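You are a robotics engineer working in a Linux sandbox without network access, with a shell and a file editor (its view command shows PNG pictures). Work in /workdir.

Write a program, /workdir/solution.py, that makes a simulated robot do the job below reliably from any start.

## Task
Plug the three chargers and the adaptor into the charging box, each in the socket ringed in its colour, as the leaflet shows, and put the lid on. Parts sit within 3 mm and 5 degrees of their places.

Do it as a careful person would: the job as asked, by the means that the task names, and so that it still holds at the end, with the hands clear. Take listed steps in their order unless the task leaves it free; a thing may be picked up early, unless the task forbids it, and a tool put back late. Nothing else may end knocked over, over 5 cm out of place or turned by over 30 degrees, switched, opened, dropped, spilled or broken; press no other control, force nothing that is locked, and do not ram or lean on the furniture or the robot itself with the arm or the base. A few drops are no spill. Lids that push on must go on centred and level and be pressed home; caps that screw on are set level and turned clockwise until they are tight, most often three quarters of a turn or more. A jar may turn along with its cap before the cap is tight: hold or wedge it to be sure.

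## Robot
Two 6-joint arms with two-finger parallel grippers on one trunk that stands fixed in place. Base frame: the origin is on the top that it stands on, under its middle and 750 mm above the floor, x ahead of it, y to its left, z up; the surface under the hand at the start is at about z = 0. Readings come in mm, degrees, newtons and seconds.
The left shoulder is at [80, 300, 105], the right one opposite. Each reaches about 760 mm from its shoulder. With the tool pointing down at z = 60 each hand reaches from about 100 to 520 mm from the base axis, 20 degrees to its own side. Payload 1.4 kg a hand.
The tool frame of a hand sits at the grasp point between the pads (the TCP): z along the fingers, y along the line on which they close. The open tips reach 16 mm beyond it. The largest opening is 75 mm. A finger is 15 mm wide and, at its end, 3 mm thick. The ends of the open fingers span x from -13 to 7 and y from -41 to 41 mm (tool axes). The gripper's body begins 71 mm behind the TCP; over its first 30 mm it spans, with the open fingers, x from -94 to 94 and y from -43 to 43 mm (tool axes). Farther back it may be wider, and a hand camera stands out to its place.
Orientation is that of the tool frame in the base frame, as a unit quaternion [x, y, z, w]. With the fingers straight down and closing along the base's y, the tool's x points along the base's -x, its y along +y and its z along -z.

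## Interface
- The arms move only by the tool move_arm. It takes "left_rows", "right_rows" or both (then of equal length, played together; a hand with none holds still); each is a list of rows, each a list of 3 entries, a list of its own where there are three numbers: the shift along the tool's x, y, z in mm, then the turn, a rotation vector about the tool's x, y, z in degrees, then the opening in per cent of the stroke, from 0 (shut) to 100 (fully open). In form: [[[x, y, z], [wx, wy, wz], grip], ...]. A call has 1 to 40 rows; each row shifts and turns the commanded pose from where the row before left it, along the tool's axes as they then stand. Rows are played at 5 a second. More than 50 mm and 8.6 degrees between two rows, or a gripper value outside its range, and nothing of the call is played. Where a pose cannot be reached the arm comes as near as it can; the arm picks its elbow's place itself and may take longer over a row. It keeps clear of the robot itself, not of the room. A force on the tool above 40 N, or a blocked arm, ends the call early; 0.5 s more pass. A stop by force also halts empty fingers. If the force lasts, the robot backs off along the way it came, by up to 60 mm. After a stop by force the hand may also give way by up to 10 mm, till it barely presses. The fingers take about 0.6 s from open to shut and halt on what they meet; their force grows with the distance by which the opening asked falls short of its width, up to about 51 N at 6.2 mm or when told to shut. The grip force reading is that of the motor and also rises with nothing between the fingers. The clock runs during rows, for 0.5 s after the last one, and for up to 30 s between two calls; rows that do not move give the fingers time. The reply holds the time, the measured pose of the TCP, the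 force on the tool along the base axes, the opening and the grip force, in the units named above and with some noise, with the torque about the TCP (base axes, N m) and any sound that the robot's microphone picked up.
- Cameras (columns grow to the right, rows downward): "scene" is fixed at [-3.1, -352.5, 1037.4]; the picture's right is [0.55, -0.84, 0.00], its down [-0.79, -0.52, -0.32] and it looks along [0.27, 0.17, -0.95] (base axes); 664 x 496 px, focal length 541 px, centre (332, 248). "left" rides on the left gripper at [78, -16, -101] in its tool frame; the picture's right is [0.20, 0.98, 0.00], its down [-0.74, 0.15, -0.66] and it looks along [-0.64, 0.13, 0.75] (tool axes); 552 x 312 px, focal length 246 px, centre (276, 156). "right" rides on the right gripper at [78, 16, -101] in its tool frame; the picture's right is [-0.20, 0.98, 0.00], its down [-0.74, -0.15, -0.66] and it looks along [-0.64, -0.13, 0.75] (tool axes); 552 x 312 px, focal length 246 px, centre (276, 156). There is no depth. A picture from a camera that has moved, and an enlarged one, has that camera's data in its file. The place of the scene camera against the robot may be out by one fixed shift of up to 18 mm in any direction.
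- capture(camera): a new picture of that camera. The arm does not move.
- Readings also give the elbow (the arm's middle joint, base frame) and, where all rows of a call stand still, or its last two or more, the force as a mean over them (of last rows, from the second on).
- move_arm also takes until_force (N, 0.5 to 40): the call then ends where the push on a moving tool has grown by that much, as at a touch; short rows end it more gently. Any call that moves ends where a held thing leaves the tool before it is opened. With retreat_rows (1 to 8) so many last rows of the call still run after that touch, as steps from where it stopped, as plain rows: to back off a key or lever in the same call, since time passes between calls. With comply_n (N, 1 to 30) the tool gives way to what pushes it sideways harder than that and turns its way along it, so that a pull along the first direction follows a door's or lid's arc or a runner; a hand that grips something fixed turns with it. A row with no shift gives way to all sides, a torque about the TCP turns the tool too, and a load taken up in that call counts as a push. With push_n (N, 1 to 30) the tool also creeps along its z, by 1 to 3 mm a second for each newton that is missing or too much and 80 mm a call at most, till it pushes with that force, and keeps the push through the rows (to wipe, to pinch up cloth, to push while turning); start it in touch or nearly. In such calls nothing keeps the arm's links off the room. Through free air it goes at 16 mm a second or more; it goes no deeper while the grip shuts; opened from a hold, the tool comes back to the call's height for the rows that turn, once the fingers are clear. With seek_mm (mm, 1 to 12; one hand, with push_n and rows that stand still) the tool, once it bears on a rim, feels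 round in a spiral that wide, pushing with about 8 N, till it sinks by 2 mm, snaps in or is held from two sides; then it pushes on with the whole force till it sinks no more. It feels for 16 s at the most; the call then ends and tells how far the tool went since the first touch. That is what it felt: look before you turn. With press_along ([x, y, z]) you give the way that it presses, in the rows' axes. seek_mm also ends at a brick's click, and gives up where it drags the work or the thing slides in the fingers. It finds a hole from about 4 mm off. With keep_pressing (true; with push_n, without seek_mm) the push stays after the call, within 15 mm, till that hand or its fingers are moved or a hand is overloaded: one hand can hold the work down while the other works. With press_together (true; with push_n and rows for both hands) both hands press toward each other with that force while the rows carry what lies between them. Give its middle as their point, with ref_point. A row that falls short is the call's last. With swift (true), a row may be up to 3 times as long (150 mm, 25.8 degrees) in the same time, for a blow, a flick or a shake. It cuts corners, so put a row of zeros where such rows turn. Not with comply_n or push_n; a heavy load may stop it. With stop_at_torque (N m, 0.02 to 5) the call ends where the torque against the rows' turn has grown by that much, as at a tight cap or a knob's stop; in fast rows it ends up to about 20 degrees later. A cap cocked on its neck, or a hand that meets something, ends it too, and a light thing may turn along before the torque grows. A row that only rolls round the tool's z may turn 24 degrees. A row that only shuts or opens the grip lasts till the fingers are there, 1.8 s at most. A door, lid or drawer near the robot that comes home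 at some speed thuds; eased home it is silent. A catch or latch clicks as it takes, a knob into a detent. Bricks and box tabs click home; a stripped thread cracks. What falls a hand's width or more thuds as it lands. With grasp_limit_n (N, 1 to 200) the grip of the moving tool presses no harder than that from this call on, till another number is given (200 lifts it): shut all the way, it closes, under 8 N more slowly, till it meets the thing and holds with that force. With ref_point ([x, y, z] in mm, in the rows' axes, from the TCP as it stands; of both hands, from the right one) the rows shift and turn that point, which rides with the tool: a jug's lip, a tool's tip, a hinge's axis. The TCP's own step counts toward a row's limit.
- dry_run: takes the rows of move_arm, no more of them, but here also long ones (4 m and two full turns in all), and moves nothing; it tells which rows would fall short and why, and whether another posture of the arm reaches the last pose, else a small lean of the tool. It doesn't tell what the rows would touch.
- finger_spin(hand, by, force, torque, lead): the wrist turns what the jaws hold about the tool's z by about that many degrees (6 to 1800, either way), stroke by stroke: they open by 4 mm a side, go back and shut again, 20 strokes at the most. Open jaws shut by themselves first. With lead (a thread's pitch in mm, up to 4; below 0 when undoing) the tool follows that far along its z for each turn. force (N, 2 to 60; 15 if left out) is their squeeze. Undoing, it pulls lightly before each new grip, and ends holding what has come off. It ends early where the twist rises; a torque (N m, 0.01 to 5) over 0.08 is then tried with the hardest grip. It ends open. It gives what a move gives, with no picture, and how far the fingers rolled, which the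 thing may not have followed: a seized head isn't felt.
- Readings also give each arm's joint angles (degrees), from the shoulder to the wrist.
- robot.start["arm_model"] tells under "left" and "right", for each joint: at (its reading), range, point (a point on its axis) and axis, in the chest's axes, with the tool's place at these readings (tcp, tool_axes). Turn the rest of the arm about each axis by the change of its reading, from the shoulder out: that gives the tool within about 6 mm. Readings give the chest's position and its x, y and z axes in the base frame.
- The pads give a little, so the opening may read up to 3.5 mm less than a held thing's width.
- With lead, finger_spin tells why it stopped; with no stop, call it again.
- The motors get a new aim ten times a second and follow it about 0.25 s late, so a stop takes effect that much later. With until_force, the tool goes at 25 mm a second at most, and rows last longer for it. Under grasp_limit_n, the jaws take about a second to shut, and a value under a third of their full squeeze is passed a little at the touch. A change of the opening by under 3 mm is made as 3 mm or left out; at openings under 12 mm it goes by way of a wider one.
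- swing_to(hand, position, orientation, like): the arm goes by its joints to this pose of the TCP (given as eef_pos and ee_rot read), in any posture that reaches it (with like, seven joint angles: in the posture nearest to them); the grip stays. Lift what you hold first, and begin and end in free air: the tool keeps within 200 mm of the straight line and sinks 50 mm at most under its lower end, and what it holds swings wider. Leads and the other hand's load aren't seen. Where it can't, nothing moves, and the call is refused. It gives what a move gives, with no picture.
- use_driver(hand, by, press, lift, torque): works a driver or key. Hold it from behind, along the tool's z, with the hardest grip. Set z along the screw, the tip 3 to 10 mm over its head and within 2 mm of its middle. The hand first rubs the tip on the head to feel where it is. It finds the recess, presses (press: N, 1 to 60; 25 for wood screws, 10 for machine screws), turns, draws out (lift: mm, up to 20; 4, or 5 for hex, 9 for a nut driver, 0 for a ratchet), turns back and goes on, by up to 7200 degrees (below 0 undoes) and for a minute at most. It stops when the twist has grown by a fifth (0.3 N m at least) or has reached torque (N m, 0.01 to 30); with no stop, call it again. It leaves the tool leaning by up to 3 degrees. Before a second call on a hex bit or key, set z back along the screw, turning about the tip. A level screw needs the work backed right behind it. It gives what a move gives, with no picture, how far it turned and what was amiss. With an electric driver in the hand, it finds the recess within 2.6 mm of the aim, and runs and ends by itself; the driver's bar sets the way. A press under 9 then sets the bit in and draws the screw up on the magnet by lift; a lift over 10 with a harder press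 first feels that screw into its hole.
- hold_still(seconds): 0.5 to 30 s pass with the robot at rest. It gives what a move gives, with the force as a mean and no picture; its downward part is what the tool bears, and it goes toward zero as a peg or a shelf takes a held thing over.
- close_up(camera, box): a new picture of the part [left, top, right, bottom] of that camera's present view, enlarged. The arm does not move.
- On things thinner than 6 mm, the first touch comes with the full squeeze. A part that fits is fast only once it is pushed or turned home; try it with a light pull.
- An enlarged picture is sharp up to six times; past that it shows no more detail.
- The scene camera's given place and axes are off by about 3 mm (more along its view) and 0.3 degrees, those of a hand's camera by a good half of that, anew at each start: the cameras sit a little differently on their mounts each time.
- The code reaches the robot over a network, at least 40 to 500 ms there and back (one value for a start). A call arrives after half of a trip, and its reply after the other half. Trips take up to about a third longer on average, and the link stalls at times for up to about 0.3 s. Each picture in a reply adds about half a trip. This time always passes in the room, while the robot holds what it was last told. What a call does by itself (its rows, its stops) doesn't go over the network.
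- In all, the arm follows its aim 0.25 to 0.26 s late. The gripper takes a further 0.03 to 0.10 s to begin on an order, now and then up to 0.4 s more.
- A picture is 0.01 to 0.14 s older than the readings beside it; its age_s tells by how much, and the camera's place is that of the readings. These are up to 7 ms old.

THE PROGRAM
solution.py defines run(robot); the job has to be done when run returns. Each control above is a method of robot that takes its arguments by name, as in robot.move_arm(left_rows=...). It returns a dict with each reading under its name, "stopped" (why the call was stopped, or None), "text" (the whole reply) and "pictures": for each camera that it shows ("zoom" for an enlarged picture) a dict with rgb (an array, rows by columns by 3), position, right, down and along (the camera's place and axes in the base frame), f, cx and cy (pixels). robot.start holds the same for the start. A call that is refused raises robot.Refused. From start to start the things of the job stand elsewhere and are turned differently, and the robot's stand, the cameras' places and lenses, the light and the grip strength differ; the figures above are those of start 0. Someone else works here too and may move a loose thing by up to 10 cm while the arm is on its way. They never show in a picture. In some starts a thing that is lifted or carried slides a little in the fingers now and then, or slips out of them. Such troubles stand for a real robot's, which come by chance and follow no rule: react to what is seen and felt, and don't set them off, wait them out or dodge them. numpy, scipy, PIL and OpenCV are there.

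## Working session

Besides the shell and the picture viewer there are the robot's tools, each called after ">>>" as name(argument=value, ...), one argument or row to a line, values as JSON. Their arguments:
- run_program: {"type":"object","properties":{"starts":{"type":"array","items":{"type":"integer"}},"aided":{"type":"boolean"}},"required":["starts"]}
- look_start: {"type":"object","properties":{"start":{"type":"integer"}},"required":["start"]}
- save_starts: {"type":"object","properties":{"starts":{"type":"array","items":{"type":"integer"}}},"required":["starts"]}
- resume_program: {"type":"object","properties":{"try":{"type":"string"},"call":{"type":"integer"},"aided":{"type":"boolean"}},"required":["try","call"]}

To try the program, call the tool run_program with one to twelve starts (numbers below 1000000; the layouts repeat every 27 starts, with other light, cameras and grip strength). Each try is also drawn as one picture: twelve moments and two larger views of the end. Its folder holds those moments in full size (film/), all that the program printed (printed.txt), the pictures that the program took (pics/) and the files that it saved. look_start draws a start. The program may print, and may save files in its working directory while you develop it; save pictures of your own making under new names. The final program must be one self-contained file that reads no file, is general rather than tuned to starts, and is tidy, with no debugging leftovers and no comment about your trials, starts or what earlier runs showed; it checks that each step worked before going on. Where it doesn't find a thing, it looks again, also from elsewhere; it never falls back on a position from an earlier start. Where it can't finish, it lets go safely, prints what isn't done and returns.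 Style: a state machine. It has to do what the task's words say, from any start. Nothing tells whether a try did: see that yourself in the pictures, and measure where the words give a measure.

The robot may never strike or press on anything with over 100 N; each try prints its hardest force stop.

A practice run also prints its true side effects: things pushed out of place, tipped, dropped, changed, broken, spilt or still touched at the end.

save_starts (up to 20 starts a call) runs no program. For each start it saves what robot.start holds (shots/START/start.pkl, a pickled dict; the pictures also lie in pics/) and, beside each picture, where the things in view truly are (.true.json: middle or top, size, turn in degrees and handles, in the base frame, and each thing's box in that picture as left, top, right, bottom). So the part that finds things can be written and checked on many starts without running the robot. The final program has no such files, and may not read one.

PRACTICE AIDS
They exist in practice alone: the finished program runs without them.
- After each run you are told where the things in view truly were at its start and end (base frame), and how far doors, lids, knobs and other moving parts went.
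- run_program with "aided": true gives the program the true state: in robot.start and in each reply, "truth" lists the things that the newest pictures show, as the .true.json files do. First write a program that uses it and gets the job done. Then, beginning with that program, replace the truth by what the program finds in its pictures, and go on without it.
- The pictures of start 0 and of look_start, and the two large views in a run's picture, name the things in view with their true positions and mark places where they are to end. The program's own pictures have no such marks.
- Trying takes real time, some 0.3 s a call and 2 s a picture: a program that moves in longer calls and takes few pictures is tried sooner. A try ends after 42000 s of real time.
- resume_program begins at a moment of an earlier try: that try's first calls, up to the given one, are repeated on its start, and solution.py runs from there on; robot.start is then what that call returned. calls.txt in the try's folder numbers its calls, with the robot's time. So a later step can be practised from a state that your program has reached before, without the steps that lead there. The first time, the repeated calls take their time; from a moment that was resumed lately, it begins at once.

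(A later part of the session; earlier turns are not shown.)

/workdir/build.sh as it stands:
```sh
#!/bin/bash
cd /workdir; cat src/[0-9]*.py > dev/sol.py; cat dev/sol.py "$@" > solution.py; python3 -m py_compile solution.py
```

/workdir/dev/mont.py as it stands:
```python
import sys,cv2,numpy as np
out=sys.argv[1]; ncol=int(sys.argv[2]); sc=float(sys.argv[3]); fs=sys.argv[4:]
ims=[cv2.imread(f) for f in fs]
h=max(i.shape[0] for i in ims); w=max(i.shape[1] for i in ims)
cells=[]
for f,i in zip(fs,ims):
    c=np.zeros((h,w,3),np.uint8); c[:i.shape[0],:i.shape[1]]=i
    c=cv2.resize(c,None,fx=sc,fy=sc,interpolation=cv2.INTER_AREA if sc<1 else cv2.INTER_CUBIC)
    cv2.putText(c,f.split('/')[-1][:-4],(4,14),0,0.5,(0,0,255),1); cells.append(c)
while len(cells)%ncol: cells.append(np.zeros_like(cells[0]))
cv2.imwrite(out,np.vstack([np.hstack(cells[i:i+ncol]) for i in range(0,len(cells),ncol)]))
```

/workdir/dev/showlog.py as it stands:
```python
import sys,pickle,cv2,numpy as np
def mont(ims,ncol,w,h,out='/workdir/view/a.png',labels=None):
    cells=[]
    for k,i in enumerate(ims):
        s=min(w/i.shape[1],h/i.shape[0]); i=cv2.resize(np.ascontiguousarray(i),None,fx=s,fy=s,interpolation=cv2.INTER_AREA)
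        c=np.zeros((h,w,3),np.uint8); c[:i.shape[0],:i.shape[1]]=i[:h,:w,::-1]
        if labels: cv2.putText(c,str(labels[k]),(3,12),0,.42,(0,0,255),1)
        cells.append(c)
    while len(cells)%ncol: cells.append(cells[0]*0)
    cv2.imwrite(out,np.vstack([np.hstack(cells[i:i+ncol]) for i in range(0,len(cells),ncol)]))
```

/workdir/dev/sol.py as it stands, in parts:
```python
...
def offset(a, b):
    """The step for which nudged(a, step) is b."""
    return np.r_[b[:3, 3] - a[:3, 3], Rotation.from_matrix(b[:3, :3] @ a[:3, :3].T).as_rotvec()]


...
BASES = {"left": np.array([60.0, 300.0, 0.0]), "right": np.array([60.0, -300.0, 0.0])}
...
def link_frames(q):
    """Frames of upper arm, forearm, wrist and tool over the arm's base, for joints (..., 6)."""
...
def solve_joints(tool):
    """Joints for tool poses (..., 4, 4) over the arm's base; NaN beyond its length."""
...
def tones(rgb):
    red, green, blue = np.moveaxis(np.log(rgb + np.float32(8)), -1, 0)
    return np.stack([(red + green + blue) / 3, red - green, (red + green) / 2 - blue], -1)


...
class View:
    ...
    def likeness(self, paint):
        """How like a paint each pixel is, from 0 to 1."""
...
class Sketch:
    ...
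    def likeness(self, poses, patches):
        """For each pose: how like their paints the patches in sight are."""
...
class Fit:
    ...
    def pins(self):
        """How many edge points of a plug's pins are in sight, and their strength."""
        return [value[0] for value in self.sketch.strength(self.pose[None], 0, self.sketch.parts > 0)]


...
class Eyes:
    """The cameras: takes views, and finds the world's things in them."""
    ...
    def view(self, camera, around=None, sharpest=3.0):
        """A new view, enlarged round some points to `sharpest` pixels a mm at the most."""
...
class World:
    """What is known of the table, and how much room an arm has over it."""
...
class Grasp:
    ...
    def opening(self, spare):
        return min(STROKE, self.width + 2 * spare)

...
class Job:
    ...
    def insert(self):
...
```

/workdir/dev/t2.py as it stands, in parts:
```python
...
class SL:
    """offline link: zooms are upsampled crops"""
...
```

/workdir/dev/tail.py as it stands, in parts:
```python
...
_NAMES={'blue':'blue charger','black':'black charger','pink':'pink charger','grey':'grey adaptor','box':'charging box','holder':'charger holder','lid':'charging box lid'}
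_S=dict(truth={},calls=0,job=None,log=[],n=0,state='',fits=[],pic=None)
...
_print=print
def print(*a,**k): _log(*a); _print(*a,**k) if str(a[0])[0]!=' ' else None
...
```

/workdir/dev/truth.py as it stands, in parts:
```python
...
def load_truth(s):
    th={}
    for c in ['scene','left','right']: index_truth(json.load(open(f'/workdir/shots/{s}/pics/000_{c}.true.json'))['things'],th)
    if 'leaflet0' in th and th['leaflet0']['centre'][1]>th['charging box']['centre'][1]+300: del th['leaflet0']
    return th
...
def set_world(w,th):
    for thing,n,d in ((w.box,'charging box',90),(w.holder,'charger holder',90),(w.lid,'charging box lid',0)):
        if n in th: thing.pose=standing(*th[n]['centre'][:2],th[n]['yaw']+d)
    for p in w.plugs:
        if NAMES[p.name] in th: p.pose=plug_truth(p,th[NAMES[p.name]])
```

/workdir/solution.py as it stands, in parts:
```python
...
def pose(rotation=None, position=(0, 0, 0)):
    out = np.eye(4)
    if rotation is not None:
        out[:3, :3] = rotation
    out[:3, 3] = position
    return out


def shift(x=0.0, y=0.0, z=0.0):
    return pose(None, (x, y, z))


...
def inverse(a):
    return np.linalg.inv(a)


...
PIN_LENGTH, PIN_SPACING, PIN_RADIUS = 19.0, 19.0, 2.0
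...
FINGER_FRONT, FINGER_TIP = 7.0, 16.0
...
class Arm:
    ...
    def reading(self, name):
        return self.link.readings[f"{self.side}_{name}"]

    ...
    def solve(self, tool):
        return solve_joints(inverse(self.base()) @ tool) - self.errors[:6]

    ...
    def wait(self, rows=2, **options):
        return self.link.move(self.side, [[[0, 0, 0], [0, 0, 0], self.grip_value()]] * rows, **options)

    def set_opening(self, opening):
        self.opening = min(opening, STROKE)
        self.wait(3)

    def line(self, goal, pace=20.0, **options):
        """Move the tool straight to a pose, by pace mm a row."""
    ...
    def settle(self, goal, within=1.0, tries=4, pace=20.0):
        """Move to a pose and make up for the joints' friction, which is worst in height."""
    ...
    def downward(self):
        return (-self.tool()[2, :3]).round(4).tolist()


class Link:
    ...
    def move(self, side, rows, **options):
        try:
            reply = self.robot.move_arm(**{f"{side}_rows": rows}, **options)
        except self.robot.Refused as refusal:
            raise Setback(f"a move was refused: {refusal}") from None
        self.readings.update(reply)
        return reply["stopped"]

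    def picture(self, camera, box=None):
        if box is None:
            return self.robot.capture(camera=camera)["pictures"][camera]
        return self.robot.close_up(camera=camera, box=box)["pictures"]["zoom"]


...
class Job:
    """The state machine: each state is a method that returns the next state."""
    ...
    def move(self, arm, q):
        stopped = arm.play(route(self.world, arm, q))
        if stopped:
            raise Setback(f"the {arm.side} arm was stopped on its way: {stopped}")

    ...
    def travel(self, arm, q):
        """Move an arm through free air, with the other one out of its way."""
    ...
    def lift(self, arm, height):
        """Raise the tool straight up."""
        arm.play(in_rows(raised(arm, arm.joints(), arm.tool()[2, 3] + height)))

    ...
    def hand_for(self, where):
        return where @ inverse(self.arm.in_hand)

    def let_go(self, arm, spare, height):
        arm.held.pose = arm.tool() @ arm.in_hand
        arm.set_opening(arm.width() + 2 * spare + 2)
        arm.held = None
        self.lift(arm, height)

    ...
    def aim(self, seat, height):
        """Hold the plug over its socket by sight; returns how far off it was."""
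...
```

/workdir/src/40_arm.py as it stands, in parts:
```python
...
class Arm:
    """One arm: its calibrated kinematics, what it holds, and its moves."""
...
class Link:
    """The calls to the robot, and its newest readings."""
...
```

View /workdir/view/m.png

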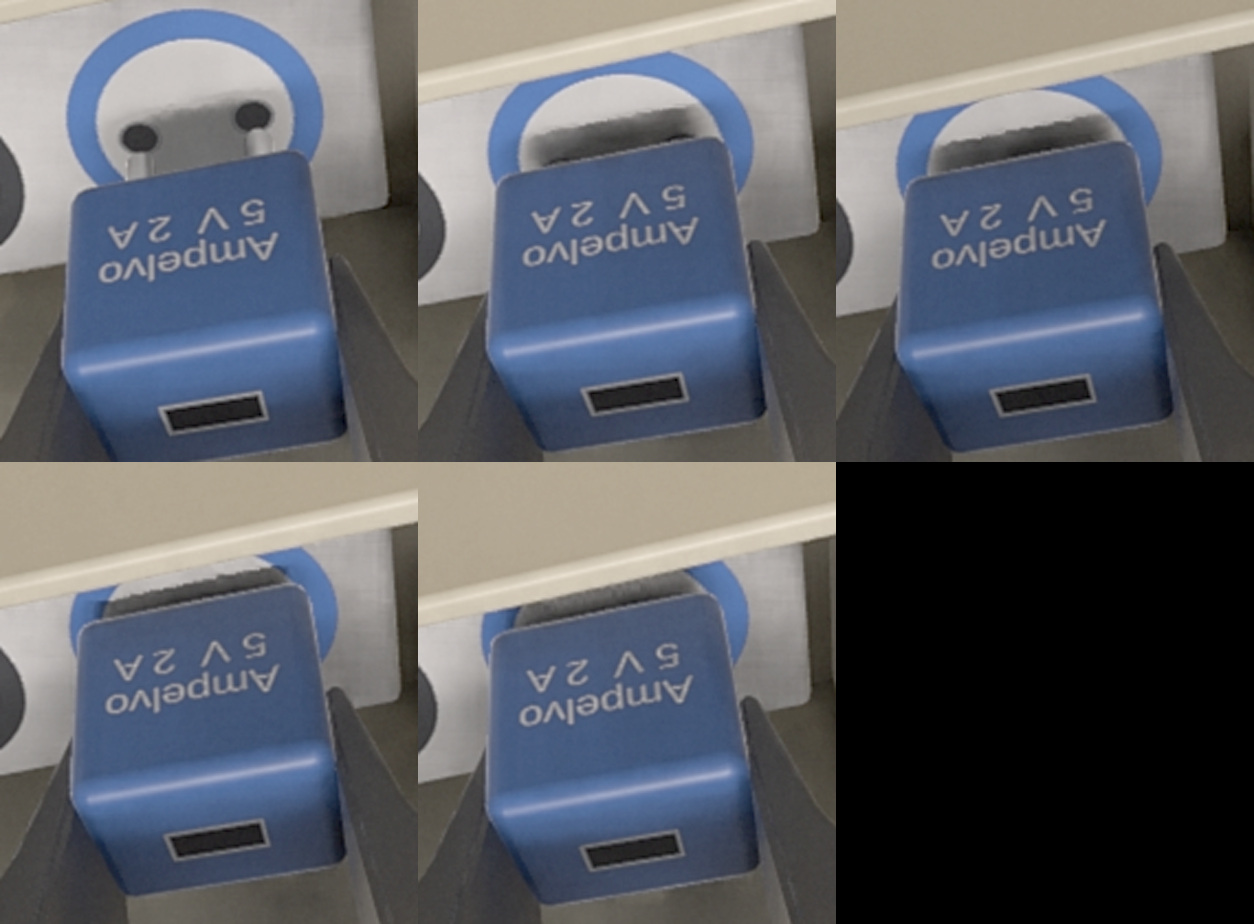

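```bash
cd /workdir && cat > dev/exp1.py <<'EOF'

def _tell(job,tag):
    arm=job.arm; job.link.picture(arm.side); t=_S['truth'][_NAMES[job.plug.name]]
    txt=[l for l in job.link.readings['text'].split('\n') if not l.startswith(('left_','right_','chest','clock'))]
    _print(tag,'F',arm.reading('wrist_force'),'T',arm.reading('ft_torque'),'tool',arm.tool()[:3,3],'true',t['centre'],t['yaw'],t['tilt'],t['foot_top_z'],txt)
def _insert(self):
    arm, plug, box = self.arm, self.plug, self.world.box
    seat = inverse(box.pose) @ self.station.pose
    self.travel(arm, arm.solve(shift(z=PIN_LENGTH + 55) @ self.hand_for(box.pose @ seat)))
    goal, _ = self.aim(seat, 22)
    arm.settle(shift(z=30) @ goal, 1.5, 2)
    arm.settle(goal, 1.0, 2, 8)
    for height in (12, 6, 2):
        goal, miss = self.aim(seat, height)
        arm.settle(goal, 0.8, 3, 5)
    _tell(self,'over')
    arm.line(self.hand_for(box.pose @ seat), 3, until_force=10); _tell(self,'down')
    for f in (15,25,30):
        arm.wait(15, push_n=f, press_along=arm.downward()); _tell(self,f)
    tool=arm.tool()
    self.let_go(arm, 2.5, 45); _tell(self,'free')
    arm.set_opening(0)
    top=box.pose@seat@shift(z=plug.size[2])
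    flat=pose(tool[:3,:3],top[:3,3])@shift(z=-FINGER_TIP)
    arm.settle(shift(z=22)@flat,1.0,3); _tell(self,'above')
    arm.line(flat,3,until_force=10); _tell(self,'touch')
    for f in (20,30):
        arm.wait(15, push_n=f, press_along=arm.downward()); _tell(self,f)
    for k in range(3):
        arm.link.move(arm.side,[[(1.0*np.array(arm.downward())).tolist(),[0,0,0],0]]*3); _tell(self,'more')
    self.lift(arm,40); _tell(self,'end')
    return None
Job.insert=_insert; _insert.__name__='insert'
EOF
cat > dev/resume.sh <<'EOF'
#!/bin/bash
# usage: dev/resume.sh runs/010_start1/snap_048_insert.bin [extra.py] -> builds solution.py that resumes from this snapshot
cd /workdir; echo "_SNAP='$(base64 -w0 $1)'" > /tmp/snap.py; shift; ./build.sh dev/tail.py /tmp/snap.py "$@"
EOF
dev/resume.sh runs/012_start1/snap_062_insert.bin dev/exp1.py; ls -la solution.py; sed -n 60,64p runs/012_start1/calls.txt
```

```text
-rw-r--r-- 1 agent agent 148798 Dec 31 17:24 solution.py
60 118.8 s move_arm
61 120.4 s move_arm
62 120.7 s close_up
63 127.4 s move_arm
64 127.7 s close_up
```

>>> resume_program(
  try="012_start1",
  call=62,
  aided=true,
)

```text
start 1: the program ran to its end; ended at 189 s after 45 calls; force stops 0; side effects: cb blue is still touched; picture: runs/014_start1/film.png
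truly, at the start (base frame, mm): blue charger middle [458.0, -254.0, 35.0], turned -174.0 degrees; black charger middle [141.0, 32.0, 17.0], turned 17.0 degrees; pink charger middle [149.0, -67.0, 14.0], turned 107.0 degrees; grey adaptor middle [381.0, 46.0, 20.0], turned -68.0 degrees; charging box lid middle [338.0, 211.0, 18.0], turned 178.0 degrees; battery cover middle [350.0, 350.0, 8.0], turned -105.0 degrees; charger holder middle [343.0, -267.0, 14.0], turned -84.0 degrees; camera body middle [337.0, 434.0, 18.0], turned -78.0 degrees; charging box cord middle [543.0, -248.0, 21.0]; camera battery middle [230.0, 360.0, 14.0], turned -15.0 degrees; charging box plug middle [687.0, -320.0, 160.0], turned -90.0 degrees; charging box middle [270.0, -20.0, 41.0], turned -90.0 degrees; leaflet middle [598.0, 35.0, 133.0], turned -89.0 degrees; leaflet middle [559.0, 590.0, 133.0], turned -90.0 degrees
truly, at the end (base frame, mm): blue charger middle [264.0, 67.0, 80.0], turned 90.0 degrees; black charger middle [141.0, 32.0, 17.0], turned 17.0 degrees; pink charger middle [149.0, -67.0, 14.0], turned 107.0 degrees; grey adaptor middle [381.0, 46.0, 20.0], turned -68.0 degrees; charging box lid middle [338.0, 211.0, 18.0], turned 178.0 degrees; charging box middle [265.0, -18.0, 41.0], turned -90.0 degrees; steel thumb nut middle [225.0, 450.0, 8.0], turned 90.0 degrees; camera battery middle [230.0, 360.0, 14.0], turned -15.0 degrees; camera body middle [337.0, 434.0, 18.0], turned -78.0 degrees; battery cover middle [350.0, 350.0, 8.0], turned -105.0 degrees; leaflet middle [598.0, 35.0, 133.0], turned -89.0 degrees; charger holder middle [343.0, -267.0, 14.0], turned -84.0 degrees; leaflet middle [559.0, 590.0, 133.0], turned -90.0 degrees; charging box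 cord middle [539.0, -246.0, 21.0]
] tool [281.4  73.4  74.9] true [269.0, 68.0, 53.0] 90.0 2 [26.0, 81.0] ["right joints allow a turn about the tool's z of: [50.0, -190.0]"]
15 F [0.3, 0.8, 14.3] T [-0.29, 0.27, 0.06] tool [281.2  72.8  68.6] true [269.0, 68.0, 48.0] 90.0 3 [21.0, 75.0] ["right joints allow a turn about the tool's z of: [50.0, -190.0]"]
25 F [-1.8, -3.1, 23.2] T [-0.41, 0.33, 0.0] tool [280.9  72.5  66.8] true [269.0, 68.0, 48.0] 90.0 3 [21.0, 75.0] ["right joints allow a turn about the tool's z of: [50.0, -190.0]"]
30 F [-1.8, -3.0, 29.0] T [-0.75, 0.41, -0.08] tool [280.1  71.1  62. ] true [269.0, 68.0, 48.0] 90.0 2 [21.0, 75.0] ["right joints allow a turn about the tool's z of: [50.0, -190.0]"]
free F [-2.1, -3.5, 2.9] T [-0.1, 0.03, 0.0] tool [282.3  73.4  50.5] true [269.0, 68.0, 48.0] 90.0 2 [21.0, 75.0] ["right joints allow a turn about the tool's z of: [50.0, -190.0]"]
above F [0.1, 1.4, -11.0] T [0.96, 0.01, 0.02] tool [279.2  74.1 108.9] true [267.0, 71.0, 103.0] 90.0 2 [76.0, 130.0] ["right joints allow a turn about the tool's z of: [50.0, -190.0]"]
touch F [1.6, 3.3, -10.3] T [0.97, 0.03, 0.0] tool [278.5  70.3  84.9] true [265.0, 68.0, 79.0] 90.0 2 [52.0, 107.0] ["right joints allow a turn about the tool's z of: [50.0, -190.0]"]
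20 F [0.6, 5.3, 5.1] T [-0.35, 0.2, -0.32] tool [280.7  72.1  55.9] true [267.0, 69.0, 53.0] 90.0 4 [25.0, 80.0] ["right joints allow a turn about the tool's z of: [50.0, -190.0]"]
30 F [-3.1, 4.2, 18.0] T [-1.2, 0.32, -0.5] tool [280.3  72.1  53.5] true [267.0, 69.0, 53.0] 90.0 4 [25.0, 80.0] ["right joints allow a turn about the tool's z of: [50.0, -180.0]"]
more F [-3.2, 3.6, 18.1] T [-1.16, 0.3, -0.49] tool [280.4  72.1  53.3] true [267.0, 69.0, 53.0] 90.0 4 [25.0, 80.0] ["right joints allow a turn about the tool's z of: [50.0, -180.0]"]
more F [0.7, 1.4, -0.5] T [-0.42, 0.04, -0.01] tool [278.7  72.5  55.7] true [265.0, 68.0, 52.0] 90.0 4 [25.0, 80.0] ["right joints allow a turn about the tool's z of: [50.0, -190.0]", 'stops so far: 1', 'stopped in row 3 (right hand): the arm was blocked; the commanded pose is now the measured one']
more F [0.7, 2.8, 3.2] T [-0.4, 0.09, 0.01] tool [278.5  72.7  55.8] true [265.0, 68.0, 52.0] 90.0 4 [25.0, 80.0] ["right joints allow a turn about the tool's z of: [50.0, -190.0]", 'stops so far: 1']
end F [0.6, -0.2, -1.7] T [0.02, -0.01, 0.02] tool [277.6  70.3  82.5] true [264.0, 67.0, 79.0] 90.0 3 [52.0, 107.0] ["right joints allow a turn about the tool's z of: [50.0, -190.0]", 'stops so far: 1']
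```

```bash
cd /workdir
cat > solution.py <<'EOF'
def run(robot):
    for box in ([140,75,250,157],[200,30,310,112],[275,10,385,92],[160,110,270,192]):
        robot.close_up(camera="scene", box=box)
EOF
```

```text
(no output)
```

>>> run_program(
  starts=[1],
  aided=true,
)

```text
start 1: the program ran to its end; ended at 2 s after 4 calls; force stops 0; side effects: none; picture: runs/015_start1/film.png
truly, at the start (base frame, mm): blue charger middle [458.0, -254.0, 35.0], turned -174.0 degrees; black charger middle [141.0, 32.0, 17.0], turned 17.0 degrees; pink charger middle [149.0, -67.0, 14.0], turned 107.0 degrees; grey adaptor middle [381.0, 46.0, 20.0], turned -68.0 degrees; charging box lid middle [338.0, 211.0, 18.0], turned 178.0 degrees; battery cover middle [350.0, 350.0, 8.0], turned -105.0 degrees; charger holder middle [343.0, -267.0, 14.0], turned -84.0 degrees; camera body middle [337.0, 434.0, 18.0], turned -78.0 degrees; charging box cord middle [543.0, -248.0, 21.0]; camera battery middle [230.0, 360.0, 14.0], turned -15.0 degrees; charging box plug middle [687.0, -320.0, 160.0], turned -90.0 degrees; charging box middle [270.0, -20.0, 41.0], turned -90.0 degrees; leaflet middle [598.0, 35.0, 133.0], turned -89.0 degrees; leaflet middle [559.0, 590.0, 133.0], turned -90.0 degrees
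truly, at the end (base frame, mm): blue charger middle [458.0, -254.0, 35.0], turned -174.0 degrees; black charger middle [141.0, 32.0, 17.0], turned 17.0 degrees; pink charger middle [149.0, -67.0, 14.0], turned 107.0 degrees; grey adaptor middle [381.0, 46.0, 20.0], turned -68.0 degrees; charging box lid middle [338.0, 211.0, 18.0], turned 178.0 degrees; battery cover middle [350.0, 350.0, 8.0], turned -105.0 degrees; charger holder middle [343.0, -267.0, 14.0], turned -84.0 degrees; camera body middle [337.0, 434.0, 18.0], turned -78.0 degrees; charging box cord middle [543.0, -248.0, 21.0]; camera battery middle [230.0, 360.0, 14.0], turned -15.0 degrees; charging box plug middle [687.0, -320.0, 160.0], turned -90.0 degrees; charging box middle [270.0, -20.0, 41.0], turned -90.0 degrees; leaflet middle [598.0, 35.0, 133.0], turned -89.0 degrees; leaflet middle [559.0, 590.0, 133.0], turned -90.0 degrees
```

```bash
cd /workdir && python3 dev/mont.py view/m.png 2 1 runs/015_start1/pics/*zoom.png
```

```text
(no output)
```

View /workdir/view/m.png

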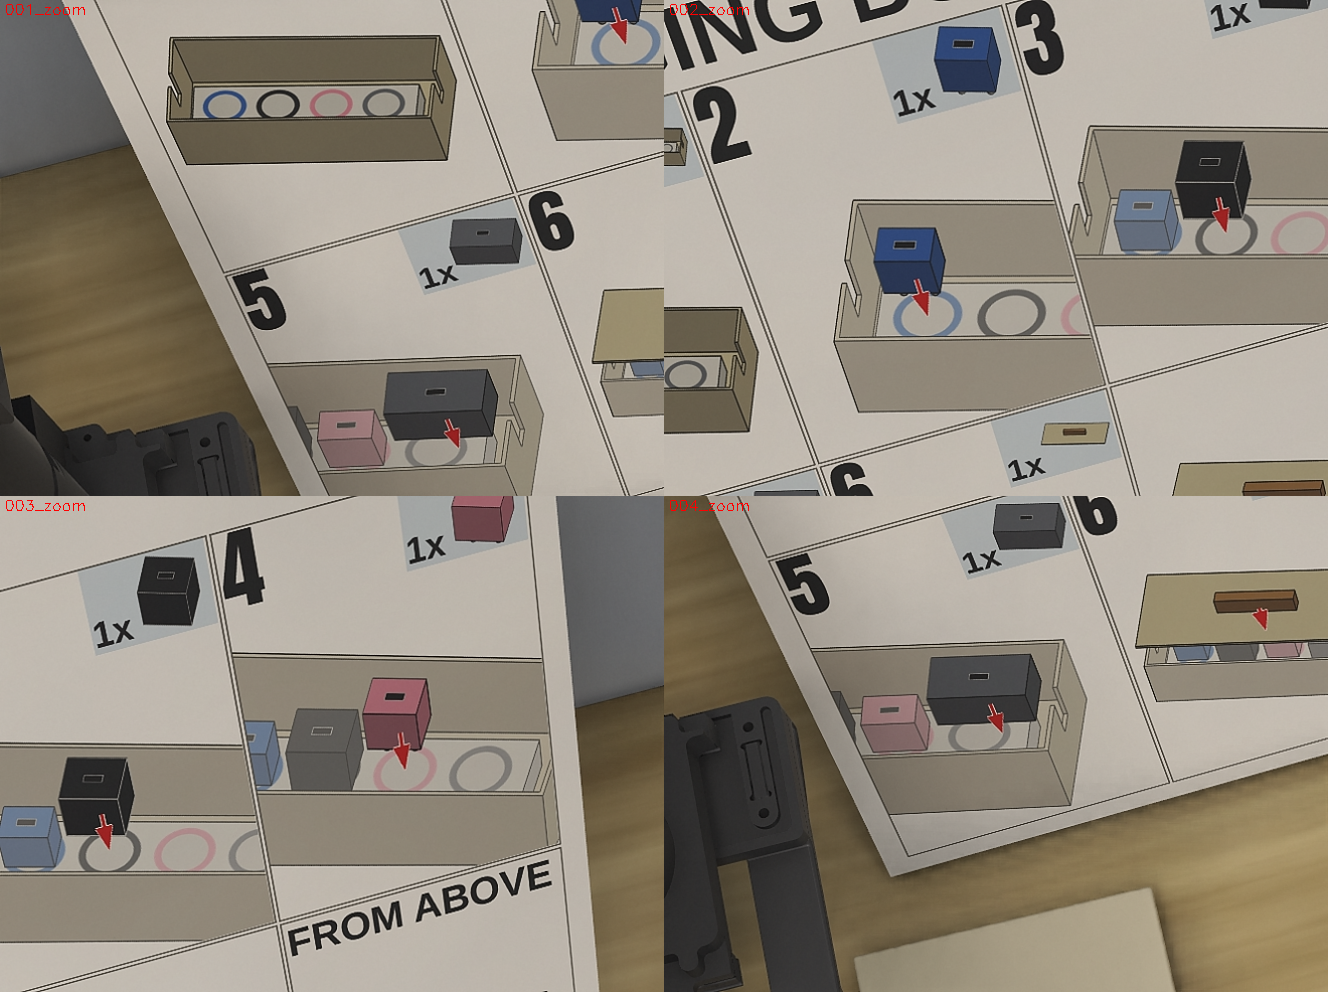

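```bash
cd /workdir && cat > dev/exp1.py <<'EOF'

_D=[]
def _readpose(arm): return pose(Rotation.from_quat(arm.reading("ee_rot")).as_matrix(), arm.reading("eef_pos"))
def _tell(job,tag,show=True):
    arm=job.arm; job.link.picture(arm.side); t=_S['truth'][_NAMES[job.plug.name]]
    txt=[l for l in job.link.readings['text'].split('\n') if not l.startswith(('left','right','chest','clock'))]
    if show: _print(tag,'F',arm.reading('wrist_force'),'T',arm.reading('ft_torque'),'tool',arm.tool()[:3,3],'true',t['centre'],t['tilt'],txt)
_om=Link.move
def _mv(s,side,rows,**o):
    r=_om(s,side,rows,**o)
    _D.append(dict(side=side,rows=rows,o=o,stopped=r,read={k:v for k,v in s.readings.items() if k.startswith(side) or k=='text'}))
    _pk.dump(_D,open('moves.pkl','wb')); return r
Link.move=_mv
def _insert(self):
    arm, plug, box = self.arm, self.plug, self.world.box
    seat = inverse(box.pose) @ self.station.pose
    self.travel(arm, arm.solve(shift(z=PIN_LENGTH + 55) @ self.hand_for(box.pose @ seat)))
    goal, _ = self.aim(seat, 22)
    arm.settle(shift(z=30) @ goal, 1.5, 2)
    arm.settle(goal, 1.0, 2, 8)
    for height in (12, 6, 2):
        goal, miss = self.aim(seat, height)
        arm.settle(goal, 0.8, 3, 5)
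    _tell(self,'over')
    arm.line(self.hand_for(box.pose @ seat), 3, until_force=10); _tell(self,'down')
    d=np.array(arm.downward()); Z=[[0,0,0],[0,0,0],0]
    def go(v,w): arm.link.move(arm.side,[[list(map(float,np.array(v)/2)),list(map(float,np.array(w)/2)),0]]*2+[Z]*3)
    go(12*d,[0,0,0]); _tell(self,'12')
    for k in range(6):
        e=np.eye(6)[k]*(6 if k<3 else 2.5)
        for s in (1,-2,1): go(s*e[:3],s*e[3:])
        _tell(self,f'wiggle {k}')
    go(12*d,[0,0,0]); _tell(self,'24')
    for k in (3,4):
        e=np.eye(6)[k]*(6 if k<3 else 3)
        for s in (1,-2,1): go(s*e[:3],s*e[3:]); _tell(self,f'wiggle {k} {s}')
    go(-24*d,[0,0,0]); _tell(self,'unloaded')
    return None
Job.insert=_insert; _insert.__name__='insert'
EOF
dev/resume.sh runs/012_start1/snap_062_insert.bin dev/exp1.py
```

```text
(no output)
```

>>> resume_program(
  try="012_start1",
  call=62,
  aided=true,
)

```text
start 1: the program ran to its end; ended at 204 s after 60 calls; force stops 0; side effects: cb blue is still touched; picture: runs/016_start1/film.png
truly, at the start (base frame, mm): blue charger middle [458.0, -254.0, 35.0], turned -174.0 degrees; black charger middle [141.0, 32.0, 17.0], turned 17.0 degrees; pink charger middle [149.0, -67.0, 14.0], turned 107.0 degrees; grey adaptor middle [381.0, 46.0, 20.0], turned -68.0 degrees; charging box lid middle [338.0, 211.0, 18.0], turned 178.0 degrees; battery cover middle [350.0, 350.0, 8.0], turned -105.0 degrees; charger holder middle [343.0, -267.0, 14.0], turned -84.0 degrees; camera body middle [337.0, 434.0, 18.0], turned -78.0 degrees; charging box cord middle [543.0, -248.0, 21.0]; camera battery middle [230.0, 360.0, 14.0], turned -15.0 degrees; charging box plug middle [687.0, -320.0, 160.0], turned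 -90.0 degrees; charging box middle [270.0, -20.0, 41.0], turned -90.0 degrees; leaflet middle [598.0, 35.0, 133.0], turned -89.0 degrees; leaflet middle [559.0, 590.0, 133.0], turned -90.0 degrees
truly, at the end (base frame, mm): blue charger middle [270.0, 68.0, 47.0], turned 90.0 degrees; black charger middle [141.0, 32.0, 17.0], turned 17.0 degrees; pink charger middle [149.0, -67.0, 14.0], turned 107.0 degrees; grey adaptor middle [381.0, 46.0, 20.0], turned -68.0 degrees; charging box lid middle [338.0, 211.0, 18.0], turned 178.0 degrees; charging box middle [270.0, -20.0, 41.0], turned -90.0 degrees; steel thumb nut middle [225.0, 450.0, 8.0], turned 90.0 degrees; camera battery middle [230.0, 360.0, 14.0], turned -15.0 degrees; camera body middle [337.0, 434.0, 18.0], turned -78.0 degrees; battery cover middle [350.0, 350.0, 8.0], turned -105.0 degrees; leaflet middle [598.0, 35.0, 133.0], turned -89.0 degrees; wrist cuff middle [235.0, 740.0, 44.0], turned -82.0 degrees; charger holder middle [343.0, -267.0, 14.0], turned -84.0 degrees; leaflet middle [559.0, 590.0, 133.0], turned -90.0 degrees; camera bracket middle [356.0, 788.0, 9.0], turned -96.0 degrees; charging box cord middle [543.0, -248.0, 21.0]
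over F [0.5, 1.0, 0.2] T [0.02, 0.01, 0.02] tool [279.8  75.2  84.7] true [268.0, 70.0, 63.0] 3 []
down F [0.5, 2.4, 6.1] T [-0.1, 0.03, 0.05] tool [280.3  72.8  76.5] true [268.0, 68.0, 55.0] 4 []
12 F [1.2, 2.0, 9.0] T [-0.15, 0.11, 0.08] tool [279.5  72.8  74.5] true [268.0, 68.0, 53.0] 4 []
wiggle 0 F [0.8, 0.3, 8.7] T [-0.13, 0.1, 0.08] tool [279.1  73.   74.2] true [269.0, 68.0, 53.0] 4 []
wiggle 1 F [-0.4, -2.7, 4.7] T [-0.07, 0.11, 0.06] tool [278.7  72.7  73.8] true [268.0, 68.0, 53.0] 4 []
wiggle 2 F [-0.6, -1.5, 6.1] T [-0.04, 0.12, 0.08] tool [279.2  72.2  73.8] true [269.0, 68.0, 53.0] 4 []
wiggle 3 F [-1.0, -3.1, 5.7] T [-0.05, 0.1, 0.1] tool [279.   72.7  73.1] true [269.0, 68.0, 52.0] 4 []
wiggle 4 F [-1.0, -2.3, 4.2] T [-0.03, -0.03, 0.04] tool [280.9  72.7  70.5] true [269.0, 68.0, 50.0] 3 []
wiggle 5 F [-1.3, -1.7, 5.2] T [-0.07, 0.0, 0.06] tool [280.3  73.5  70.4] true [269.0, 68.0, 50.0] 2 []
24 F [1.5, 1.7, 11.8] T [-0.28, 0.18, 0.08] tool [280.5  73.   68.9] true [269.0, 68.0, 48.0] 2 []
wiggle 3 1 F [0.1, -2.9, 7.8] T [-0.1, 0.19, 0.19] tool [280.1  74.2  68.4] true [269.0, 68.0, 48.0] 2 []
wiggle 3 -2 F [0.9, 2.1, 12.0] T [-0.82, 0.34, -0.09] tool [281.2  71.7  68.1] true [270.0, 67.0, 48.0] 2 []
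wiggle 3 1 F [-1.3, -3.7, 7.5] T [-0.05, 0.07, 0.02] tool [281.   73.1  67.5] true [270.0, 68.0, 47.0] 1 []
wiggle 4 1 F [-1.7, -3.4, 6.8] T [0.03, -0.18, 0.14] tool [283.2  72.9  67.5] true [270.0, 68.0, 47.0] 1 []
wiggle 4 -2 F [1.0, 0.2, 10.0] T [-0.29, 0.42, 0.06] tool [279.6  73.5  67.2] true [269.0, 68.0, 47.0] 2 []
wiggle 4 1 F [-1.0, -2.0, 7.5] T [-0.1, 0.02, 0.07] tool [281.6  72.8  67.2] true [270.0, 68.0, 47.0] 1 []
unloaded F [-0.7, -4.5, -2.9] T [0.02, -0.05, 0.08] tool [281.4  73.4  68.2] true [270.0, 68.0, 47.0] 1 []
```

```bash
cd /workdir && cat > dev/stiff.py <<'EOF'
import sys,pickle; sys.path.insert(0,'dev')
from sol import *
np.set_printoptions(precision=2,suppress=True,linewidth=200)
D=pickle.load(open(sys.argv[1],'rb'))
side=D[0]['side']
def rp(d): r=d['read']; return pose(Rotation.from_quat(r[side+'_ee_rot']).as_matrix(),np.array(r[side+'_eef_pos'])-BASES[side])
def jac(q):
    T=link_frames(q)[3]; return np.array([offset(T,link_frames(q+1e-5*e)[3])/1e-5 for e in np.eye(6)]).T
k0=int(sys.argv[2])
C=rp(D[k0]); X=[];Y=[]
for d in D[k0+1:]:
    for s,w,g in d['rows']: C=C@pose(Rotation.from_rotvec(np.radians(w)).as_matrix(),s)
    q=solve_joints(rp(d)); qc=solve_joints(C); J=jac(q); J[:3]/=1000
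    tau=-J.T@np.r_[d['read'][side+'_wrist_force'],d['read'][side+'_ft_torque']]
    X.append(qc-q);Y.append(tau); print(np.degrees(qc-q),tau,d['stopped'],offset(rp(d),C)[:3])
X=np.array(X);Y=np.array(Y)
for i in range(6):
    p=np.polyfit(X[:,i],Y[:,i],1); print(i,p,np.std(Y[:,i]-np.polyval(p,X[:,i])))
print(np.degrees(q))
EOF
python3 dev/stiff.py runs/016_start1/moves.pkl 1
```

```text
[ 0.18  0.31 -0.53  0.38 -0.11 -0.  ] [-0.28  0.44  0.84  0.66 -0.13 -0.1 ] None [-0.74  0.72  0.1 ]
[ 0.07  0.15 -0.33  0.06  0.03 -0.09] [ 0.14 -0.17  0.23  0.38  0.04 -0.06] None [-0.06  1.12  0.44]
[ 0.19  0.47 -0.89  0.64 -0.22  0.29] [-0.48  0.21  0.59  0.48 -0.22 -0.12] None [-0.29  1.29  0.72]
[ 0.34  1.   -0.73  0.43 -0.38  0.51] [-0.08 -0.12  0.26  0.36 -0.07 -0.08] None [-0.77  2.02 -3.78]
[ 0.4   1.64 -1.15  0.73 -0.28  0.32] [ 0.1  -0.22  0.05  0.17  0.    0.  ] None [-1.25  2.53 -6.49]
[ 0.2   2.18 -1.75  1.13  0.03  0.22] [ 0.25 -0.27 -0.55 -0.42  0.13  0.13] None [-0.46  2.72 -7.69]
[ 0.04  1.48 -1.05  0.52  0.15  0.23] [ 0.13 -0.58 -0.66 -0.35  0.03  0.09] None [ 0.17  2.14 -5.83]
[ 0.01  0.89 -0.57  0.53  0.27  0.1 ] [ 0.11  0.3   0.42  0.25  0.06 -0.01] None [-0.82  0.41 -3.87]
[-0.07  0.29 -0.07  0.5   0.41 -0.2 ] [-0.03  0.11  0.33  0.29 -0.02 -0.03] None [-1.5  -1.52 -1.97]
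[ 0.01  1.18  0.98 -0.55  0.68  0.38] [-0.34  2.44  2.19  0.64 -0.07 -0.04] None [ -3.    -0.92 -12.97]
[-0.06  2.22  1.65 -1.62  0.63  0.51] [-0.02  3.56  2.94  0.65  0.03  0.  ] None [ -2.1   -0.53 -23.16]
[ 0.43  2.37  1.76 -1.22  0.54  1.19] [0.12 3.5  3.02 0.75 0.1  0.1 ] None [ -6.14  -0.63 -24.82]
[-0.2   2.91  0.13 -0.82 -0.03  0.17] [-0.56  2.06  0.47 -0.89 -0.22  0.15] None [  2.03   0.58 -21.1 ]
[ 0.19  2.4   1.31 -1.25 -0.16  0.81] [0.16 3.42 2.46 0.26 0.08 0.07] None [ -1.7   -0.63 -22.86]
[ 0.39  3.16  0.06 -1.13  0.03  0.98] [ 0.33  1.92  0.48 -0.78  0.11  0.19] None [ -1.37   4.67 -22.54]
[-0.04  2.33  1.32 -0.4   0.1   0.37] [-0.18  3.35  2.56  0.38 -0.11  0.01] None [ -2.64  -4.72 -22.78]
[ 0.09  2.96  0.33 -0.39  0.03  0.67] [ 0.33  1.76  0.57 -0.59  0.09  0.17] None [ -1.3   -0.43 -22.56]
[ 0.05  3.23  1.19 -1.65  0.09  0.5 ] [-0.5   3.21  1.63 -0.44 -0.2   0.17] None [ -0.74   0.35 -28.09]
[ 0.27  2.48 -0.18  0.45  0.1   0.95] [ 0.3   0.56 -0.48 -0.88  0.07  0.26] None [ -3.07  -0.3  -17.03]
[ 0.14  2.81  0.56 -0.66  0.13  0.7 ] [-0.01  2.38  1.24 -0.29 -0.05  0.13] None [ -1.8    0.07 -22.46]
[ 0.22  3.24 -0.33  0.58 -0.46  1.36] [-0.07  2.12  0.93 -0.45 -0.02  0.26] None [ -1.5   -1.33 -21.76]
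[ 0.06  2.41  1.23 -1.54  0.79  0.12] [0.16 3.04 2.5  0.15 0.03 0.04] None [ -2.7    0.97 -22.46]
[ 0.08  2.97  0.15 -0.15  0.12  0.8 ] [ 0.14  2.18  0.72 -0.68  0.03  0.22] None [ -1.6   -0.43 -21.86]
[-0.07  2.82  0.27 -0.12  1.09  0.41] [-0.01  1.92  0.59 -0.62  0.07  0.18] None [ -3.5   -0.43 -21.36]
[ 0.36  1.97  1.31 -1.15 -0.68  0.74] [ 0.09  2.62  2.09  0.28 -0.13  0.05] None [ -1.6   -1.13 -19.76]
[-0.09  2.43  0.39 -0.24  1.14  0.22] [ 0.04  1.65  0.54 -0.49  0.09  0.14] None [ -3.4   -0.53 -19.26]
[-0.19  1.98  1.13 -0.58  1.18  2.38] [ 0.25  2.45  1.57 -0.04  0.26  0.41] None [ -3.5   -0.63 -19.36]
[ 0.05  2.78 -0.19  0.1   0.77 -1.46] [ 0.49  1.49  0.23 -0.71  0.13 -0.09] None [ -2.9   -0.93 -19.16]
[-0.08  2.14  0.8  -0.51  0.8   0.41] [-0.21  2.03  0.87 -0.41 -0.02  0.14] None [ -2.8   -1.33 -19.06]
[-0.01  2.93  1.99 -2.22  0.79  0.4 ] [0.15 4.57 3.58 0.58 0.11 0.04] None [ -2.9   -0.33 -29.65]
[ 0.33  3.91  0.19 -0.01 -0.47  1.51] [ 0.43  2.97  1.35 -0.6   0.13  0.32] None [ -2.5   -1.53 -28.85]
[-0.01  2.99  1.9  -2.48  1.3  -0.15] [ 0.01  4.1   3.24  0.18  0.1  -0.  ] None [ -3.7    1.07 -29.35]
[ 0.36  3.52  0.73 -0.78 -0.03  0.89] [ 0.23  2.91  1.07 -0.76  0.08  0.16] None [ -3.5   -0.43 -28.35]
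[ 0.01  3.43  0.8  -0.7   1.61  0.46] [-0.09  2.81  1.06 -0.61  0.13  0.26] None [ -5.8   -0.13 -28.05]
[ 0.31  2.8   1.92 -2.07 -0.45  0.82] [ 0.28  3.68  2.6   0.07 -0.02  0.09] None [ -1.9   -0.93 -28.25]
[ 0.01  3.52  0.65 -0.75  1.08  0.55] [-0.05  2.93  1.47 -0.38  0.07  0.16] None [ -4.    -0.13 -28.05]
[-0.09  1.59 -1.57  2.32  1.1   0.42] [ 0.56 -1.27 -1.89 -1.1   0.25  0.28] None [-4.   -1.72 -4.87]
0 [23.17  0.01] 0.24935318417301602
1 [56.59 -0.35] 1.1093279383212964
2 [63.58  0.71] 0.48687961495571347
3 [-8.57 -0.19] 0.5054293274738794
4 [ 5.7  -0.01] 0.09618929697622854
5 [8.5  0.03] 0.0892535850230202
[ 62.97  29.32 -12.73  61.56 -15.49  62.86]
```

```bash
cd /workdir && python3 - <<'EOF'
s=open('dev/exp1.py').read()
a=s.index("    d=np.array(arm.downward())"); b=s.index("    return None\nJob")
s=s[:a]+'''    K=np.array([80,80,80,10,10,10.])
    def jac(q):
        T=link_frames(q)[3]; return np.array([offset(T,link_frames(q+1e-5*e)[3])/1e-5 for e in np.eye(6)]).T
    Z=[[0,0,0],[0,0,0],0]
    def go(v,w): arm.link.move(arm.side,[[list(map(float,np.array(v)/2)),list(map(float,np.array(w)/2)),0]]*2+[Z]*3)
    # command now = seat pose (+ lag)
    q0=arm.solve(self.hand_for(box.pose @ seat)); lead=-jac(q0)[2]/1000/K
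    _print('lead deg/N',np.degrees(lead)*10)
    f0=0
    def load(f0,f1):
        T=link_frames(np.array([q0+lead*f for f in np.linspace(f0,f1,9)]))[3]; st=inverse(T[:-1])@T[1:]
        tw=np.degrees(Rotation.from_matrix(st[:,:3,:3]).as_rotvec())
        arm.link.move(arm.side,[[s_[:3,3].round(3).tolist(),w.round(3).tolist(),0] for s_,w in zip(st,tw)]+[Z]*4)
    for f in (8,16,24,32,40):
        load(f0,f); f0=f; _tell(self,f'load {f}')
    for k in (3,4):
        e=np.eye(6)[k]*3
        for s in (1,-2,1): go(s*e[:3],s*e[3:])
        _tell(self,f'wiggle {k}')
    load(f0,0); _tell(self,'unloaded')
'''+s[b:]
open('dev/exp1.py','w').write(s)
EOF
dev/resume.sh runs/012_start1/snap_062_insert.bin dev/exp1.py
```

```text
(no output)
```

>>> resume_program(
  try="012_start1",
  call=62,
  aided=true,
)

```text
start 1: the program ran to its end; ended at 181 s after 38 calls; force stops 0; side effects: cb blue is still touched; picture: runs/017_start1/film.png
truly, at the start (base frame, mm): blue charger middle [458.0, -254.0, 35.0], turned -174.0 degrees; black charger middle [141.0, 32.0, 17.0], turned 17.0 degrees; pink charger middle [149.0, -67.0, 14.0], turned 107.0 degrees; grey adaptor middle [381.0, 46.0, 20.0], turned -68.0 degrees; charging box lid middle [338.0, 211.0, 18.0], turned 178.0 degrees; battery cover middle [350.0, 350.0, 8.0], turned -105.0 degrees; charger holder middle [343.0, -267.0, 14.0], turned -84.0 degrees; camera body middle [337.0, 434.0, 18.0], turned -78.0 degrees; charging box cord middle [543.0, -248.0, 21.0]; camera battery middle [230.0, 360.0, 14.0], turned -15.0 degrees; charging box plug middle [687.0, -320.0, 160.0], turned -90.0 degrees; charging box middle [270.0, -20.0, 41.0], turned -90.0 degrees; leaflet middle [598.0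, 35.0, 133.0], turned -89.0 degrees; leaflet middle [559.0, 590.0, 133.0], turned -90.0 degrees
truly, at the end (base frame, mm): blue charger middle [270.0, 68.0, 42.0], turned 90.0 degrees; black charger middle [141.0, 32.0, 17.0], turned 17.0 degrees; pink charger middle [149.0, -67.0, 14.0], turned 107.0 degrees; grey adaptor middle [381.0, 46.0, 20.0], turned -68.0 degrees; charging box lid middle [338.0, 211.0, 18.0], turned 178.0 degrees; charging box middle [270.0, -20.0, 41.0], turned -90.0 degrees; steel thumb nut middle [225.0, 450.0, 8.0], turned 90.0 degrees; camera battery middle [230.0, 360.0, 14.0], turned -15.0 degrees; camera body middle [337.0, 434.0, 18.0], turned -78.0 degrees; battery cover middle [350.0, 350.0, 8.0], turned -105.0 degrees; leaflet middle [598.0, 35.0, 133.0], turned -89.0 degrees; wrist cuff middle [235.0, 740.0, 44.0], turned -82.0 degrees; charger holder middle [343.0, -267.0, 14.0], turned -84.0 degrees; leaflet middle [559.0, 590.0, 133.0], turned -90.0 degrees; camera bracket middle [356.0, 788.0, 9.0], turned -96.0 degrees; charging box cord middle [543.0, -248.0, 21.0]
over F [0.8, 2.3, -0.1] T [0.0, -0.04, -0.01] tool [279.5  74.   82.2] true [268.0, 68.0, 60.0] 3 []
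down F [0.9, 2.5, 5.6] T [-0.06, 0.05, 0.09] tool [280.5  73.2  77.9] true [269.0, 68.0, 56.0] 3 []
lead deg/N [-0.   2.9  1.9  1.1  0.2 -0.1]
load 8 F [0.9, 1.1, 10.4] T [-0.06, 0.08, 0.17] tool [279.8  72.8  74.6] true [269.0, 68.0, 54.0] 3 []
load 16 F [0.1, -0.3, 15.2] T [-0.06, 0.05, 0.23] tool [279.4  72.8  68.7] true [269.0, 68.0, 49.0] 3 []
load 24 F [0.9, 0.1, 20.6] T [0.01, 0.15, 0.32] tool [277.5  70.8  65.5] true [269.0, 68.0, 49.0] 3 []
load 32 F [0.3, 1.3, 25.9] T [0.14, 0.21, 0.32] tool [277.5  70.4  55.9] true [269.0, 68.0, 42.0] 2 ['heard: snap']
load 40 F [1.5, 0.7, 32.6] T [0.24, 0.17, 0.27] tool [276.2  70.3  52.7] true [269.0, 68.0, 42.0] 1 []
wiggle 3 F [-0.7, -2.0, 30.3] T [0.52, -0.27, 0.21] tool [277.2  69.6  51.2] true [270.0, 68.0, 42.0] 1 []
wiggle 4 F [-1.9, -1.6, 31.7] T [0.51, -0.31, 0.26] tool [277.2  69.6  50.5] true [270.0, 68.0, 42.0] 0 []
unloaded F [-0.5, -1.9, -5.5] T [0.11, -0.11, 0.19] tool [282.1  72.7  62.4] true [270.0, 68.0, 42.0] 1 []
```

```bash
cd /workdir
cat dev/t2.py dev/truth.py dev/vt.py | head -120
```

```text
from vt import *
class R:
    def __init__(s,st): s.start=st
class SL:
    """offline link: zooms are upsampled crops"""
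    def __init__(s,st): s.robot=R(st); s.readings=dict(st); s.pics=st['pictures']
    def picture(s,cam,box=None):
        p=s.pics[cam]
        if box is None: return p
        h,w=p['rgb'].shape[:2]; k=min(w/(box[2]-box[0]),2.5)
        im=cv2.resize(p['rgb'][box[1]:box[3],box[0]:box[2]],None,fx=k,fy=k,interpolation=cv2.INTER_CUBIC)
        return dict(rgb=im,f=p['f']*k,cx=(p['cx']-box[0])*k,cy=(p['cy']-box[1])*k)
if __name__=='__main__':
  maps=[]
  for s in map(int,sys.argv[1:]):
    st=pickle.load(open(f'/workdir/shots/{s}/start.pkl','rb')); link=SL(st); w=World({a:Arm(link,a) for a in BASES}); eyes=Eyes(link,w)
    tw=World({}); set_world(tw,load_truth(s)); t0=time.time(); v=eyes.view('scene'); out=f'{s}:'
    for t,tt in zip([w.box,w.holder,w.lid]+w.plugs,[tw.box,tw.holder,tw.lid]+tw.plugs):
        if t is w.plugs[0]: w.table.note(v,eyes.others(None))
        f=eyes.search('scene',v,t) if t not in w.plugs else None
        if f is None: out+=f' {t.name[:4]} -'; continue
        t.pose=f.pose; d,a=min((gap(f.pose,tt.pose@turn('z',k)) for k in (0,180)),key=lambda g:g[1])
        out+=f' {t.name[:4]} {f.merit:.2f}'+('' if d<35 and a<10 else f'!!({d:.0f},{a:.0f})')
    print(out,f'{time.time()-t0:.0f}s far',w.table.far[[int((y+1000)/4) for y in tw.box.pose[1,3]+np.array([-200,-100,0,100,200])]].astype(int)-int(tw.box.pose[0,3]),'side',int(w.table.side-tw.box.pose[1,3]),flush=True)
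    m=np.dstack([w.table.bare*200,w.table.bare*120+w.table.plain*100,w.table.plain*200]).astype(np.uint8); m[np.abs(w.table.room(GRID))<3]=(0,255,0); maps.append(m[::-1,::-1])
  mont(maps,3,475,225,labels=sys.argv[1:])
import json,numpy as np
from sol import *
NAMES={'blue':'blue charger','black':'black charger','pink':'pink charger','grey':'grey adaptor'}
def index_truth(lst,th=None):
    th={} if th is None else th
    for t in lst:
        n=t['name']
        if n=='leaflet': n='leaflet0' if ('leaflet0' not in th or t['centre'][1]<=th['leaflet0']['centre'][1]) else 'leaflet1'
        th[n]=t
    return th
def load_truth(s):
    th={}
    for c in ['scene','left','right']: index_truth(json.load(open(f'/workdir/shots/{s}/pics/000_{c}.true.json'))['things'],th)
    if 'leaflet0' in th and th['leaflet0']['centre'][1]>th['charging box']['centre'][1]+300: del th['leaflet0']
    return th
def plug_truth(p,t):
    return pose(None,t['centre'])@turn('z',t['yaw'])@turn('x',t['tilt'])@shift(-p.middle[0],0,-(p.size[2]-19)/2)
def set_world(w,th):
    for thing,n,d in ((w.box,'charging box',90),(w.holder,'charger holder',90),(w.lid,'charging box lid',0)):
        if n in th: thing.pose=standing(*th[n]['centre'][:2],th[n]['yaw']+d)
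    for p in w.plugs:
        if NAMES[p.name] in th: p.pose=plug_truth(p,th[NAMES[p.name]])
import sys,json,pickle,time; sys.path.insert(0,'/workdir/dev')
import sol; from sol import *
from truth import *
from showlog import mont
np.set_printoptions(precision=2,suppress=True,linewidth=170)
if not hasattr(sol,'TableMap'): sol.TableMap=lambda:None
class FL:
    def __init__(s,st): s.readings=dict(st)
def campose(p): return pose(Rotation.from_matrix(np.c_[p['right'],p['down'],p['along']]).as_matrix(),p['position'])
def draw(f,im=None,crop=True,scale=2,col=(0,255,0)):
    v=f.view; im=cv2.resize(v.rgb.clip(0,255).astype(np.uint8),None,fx=scale,fy=scale,interpolation=cv2.INTER_CUBIC) if im is None else im
    P=(f.sketch.pixels+.5)*scale-.5
    for p,w in zip(P,f.sketch.weights): cv2.circle(im,tuple((p*16).clip(-1e6,1e6).astype(int).tolist()),14,col if w>.5 else (255,255,0),-1,cv2.LINE_AA,4)
    if crop and len(P):
        a=np.maximum(P.min(0)-25,0).astype(int); b=np.maximum((P.max(0)+25).astype(int),a+10); c=im[a[1]:b[1],a[0]:b[0]]
        if c.size: im=c
    return im
```

```bash
cd /workdir && ./build.sh && cat > dev/t3.py <<'EOF'
from t2 import *
rows={}
for s in range(40):
    st=pickle.load(open(f'/workdir/shots/{s}/start.pkl','rb')); link=SL(st); w=World({a:Arm(link,a) for a in BASES}); eyes=Eyes(link,w)
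    tw=World({}); set_world(tw,load_truth(s)); v=eyes.view('scene')
    T={t['name']:t for t in json.load(open(f'/workdir/shots/{s}/pics/000_scene.true.json'))['things']}
    tn=tones(v.rgb)-v.wood
    for p in tw.plugs:
        t=T.get(NAMES[p.name])
        if t is None: continue
        l,u,r,b=t['box']
        if min(r-l,b-u)<18: continue
        cx,cy=(l+r)//2,(u+b)//2; k=max(3,min(r-l,b-u)//4)
        patch=tn[cy-k:cy+k,cx-k:cx+k].reshape(-1,3)
        rows.setdefault(p.name,[]).append((s,*np.median(patch,0),v.likeness(p.name)[cy-k:cy+k,cx-k:cx+k].mean()))
for n,r in rows.items():
    r=np.array(r); print(n,len(r),'light',np.percentile(r[:,1],[0,10,50,90,100]),'red',np.percentile(r[:,2],[0,10,50,90,100]),'yel',np.percentile(r[:,3],[0,10,50,90,100])); print(r[r[:,4]<.6])
EOF
cd dev && python3 t3.py
```

```text
Traceback (most recent call last):
  File "/workdir/dev/t3.py", line 11, in <module>
    l,u,r,b=t['box']
            ~^^^^^^^
KeyError: 'box'
```

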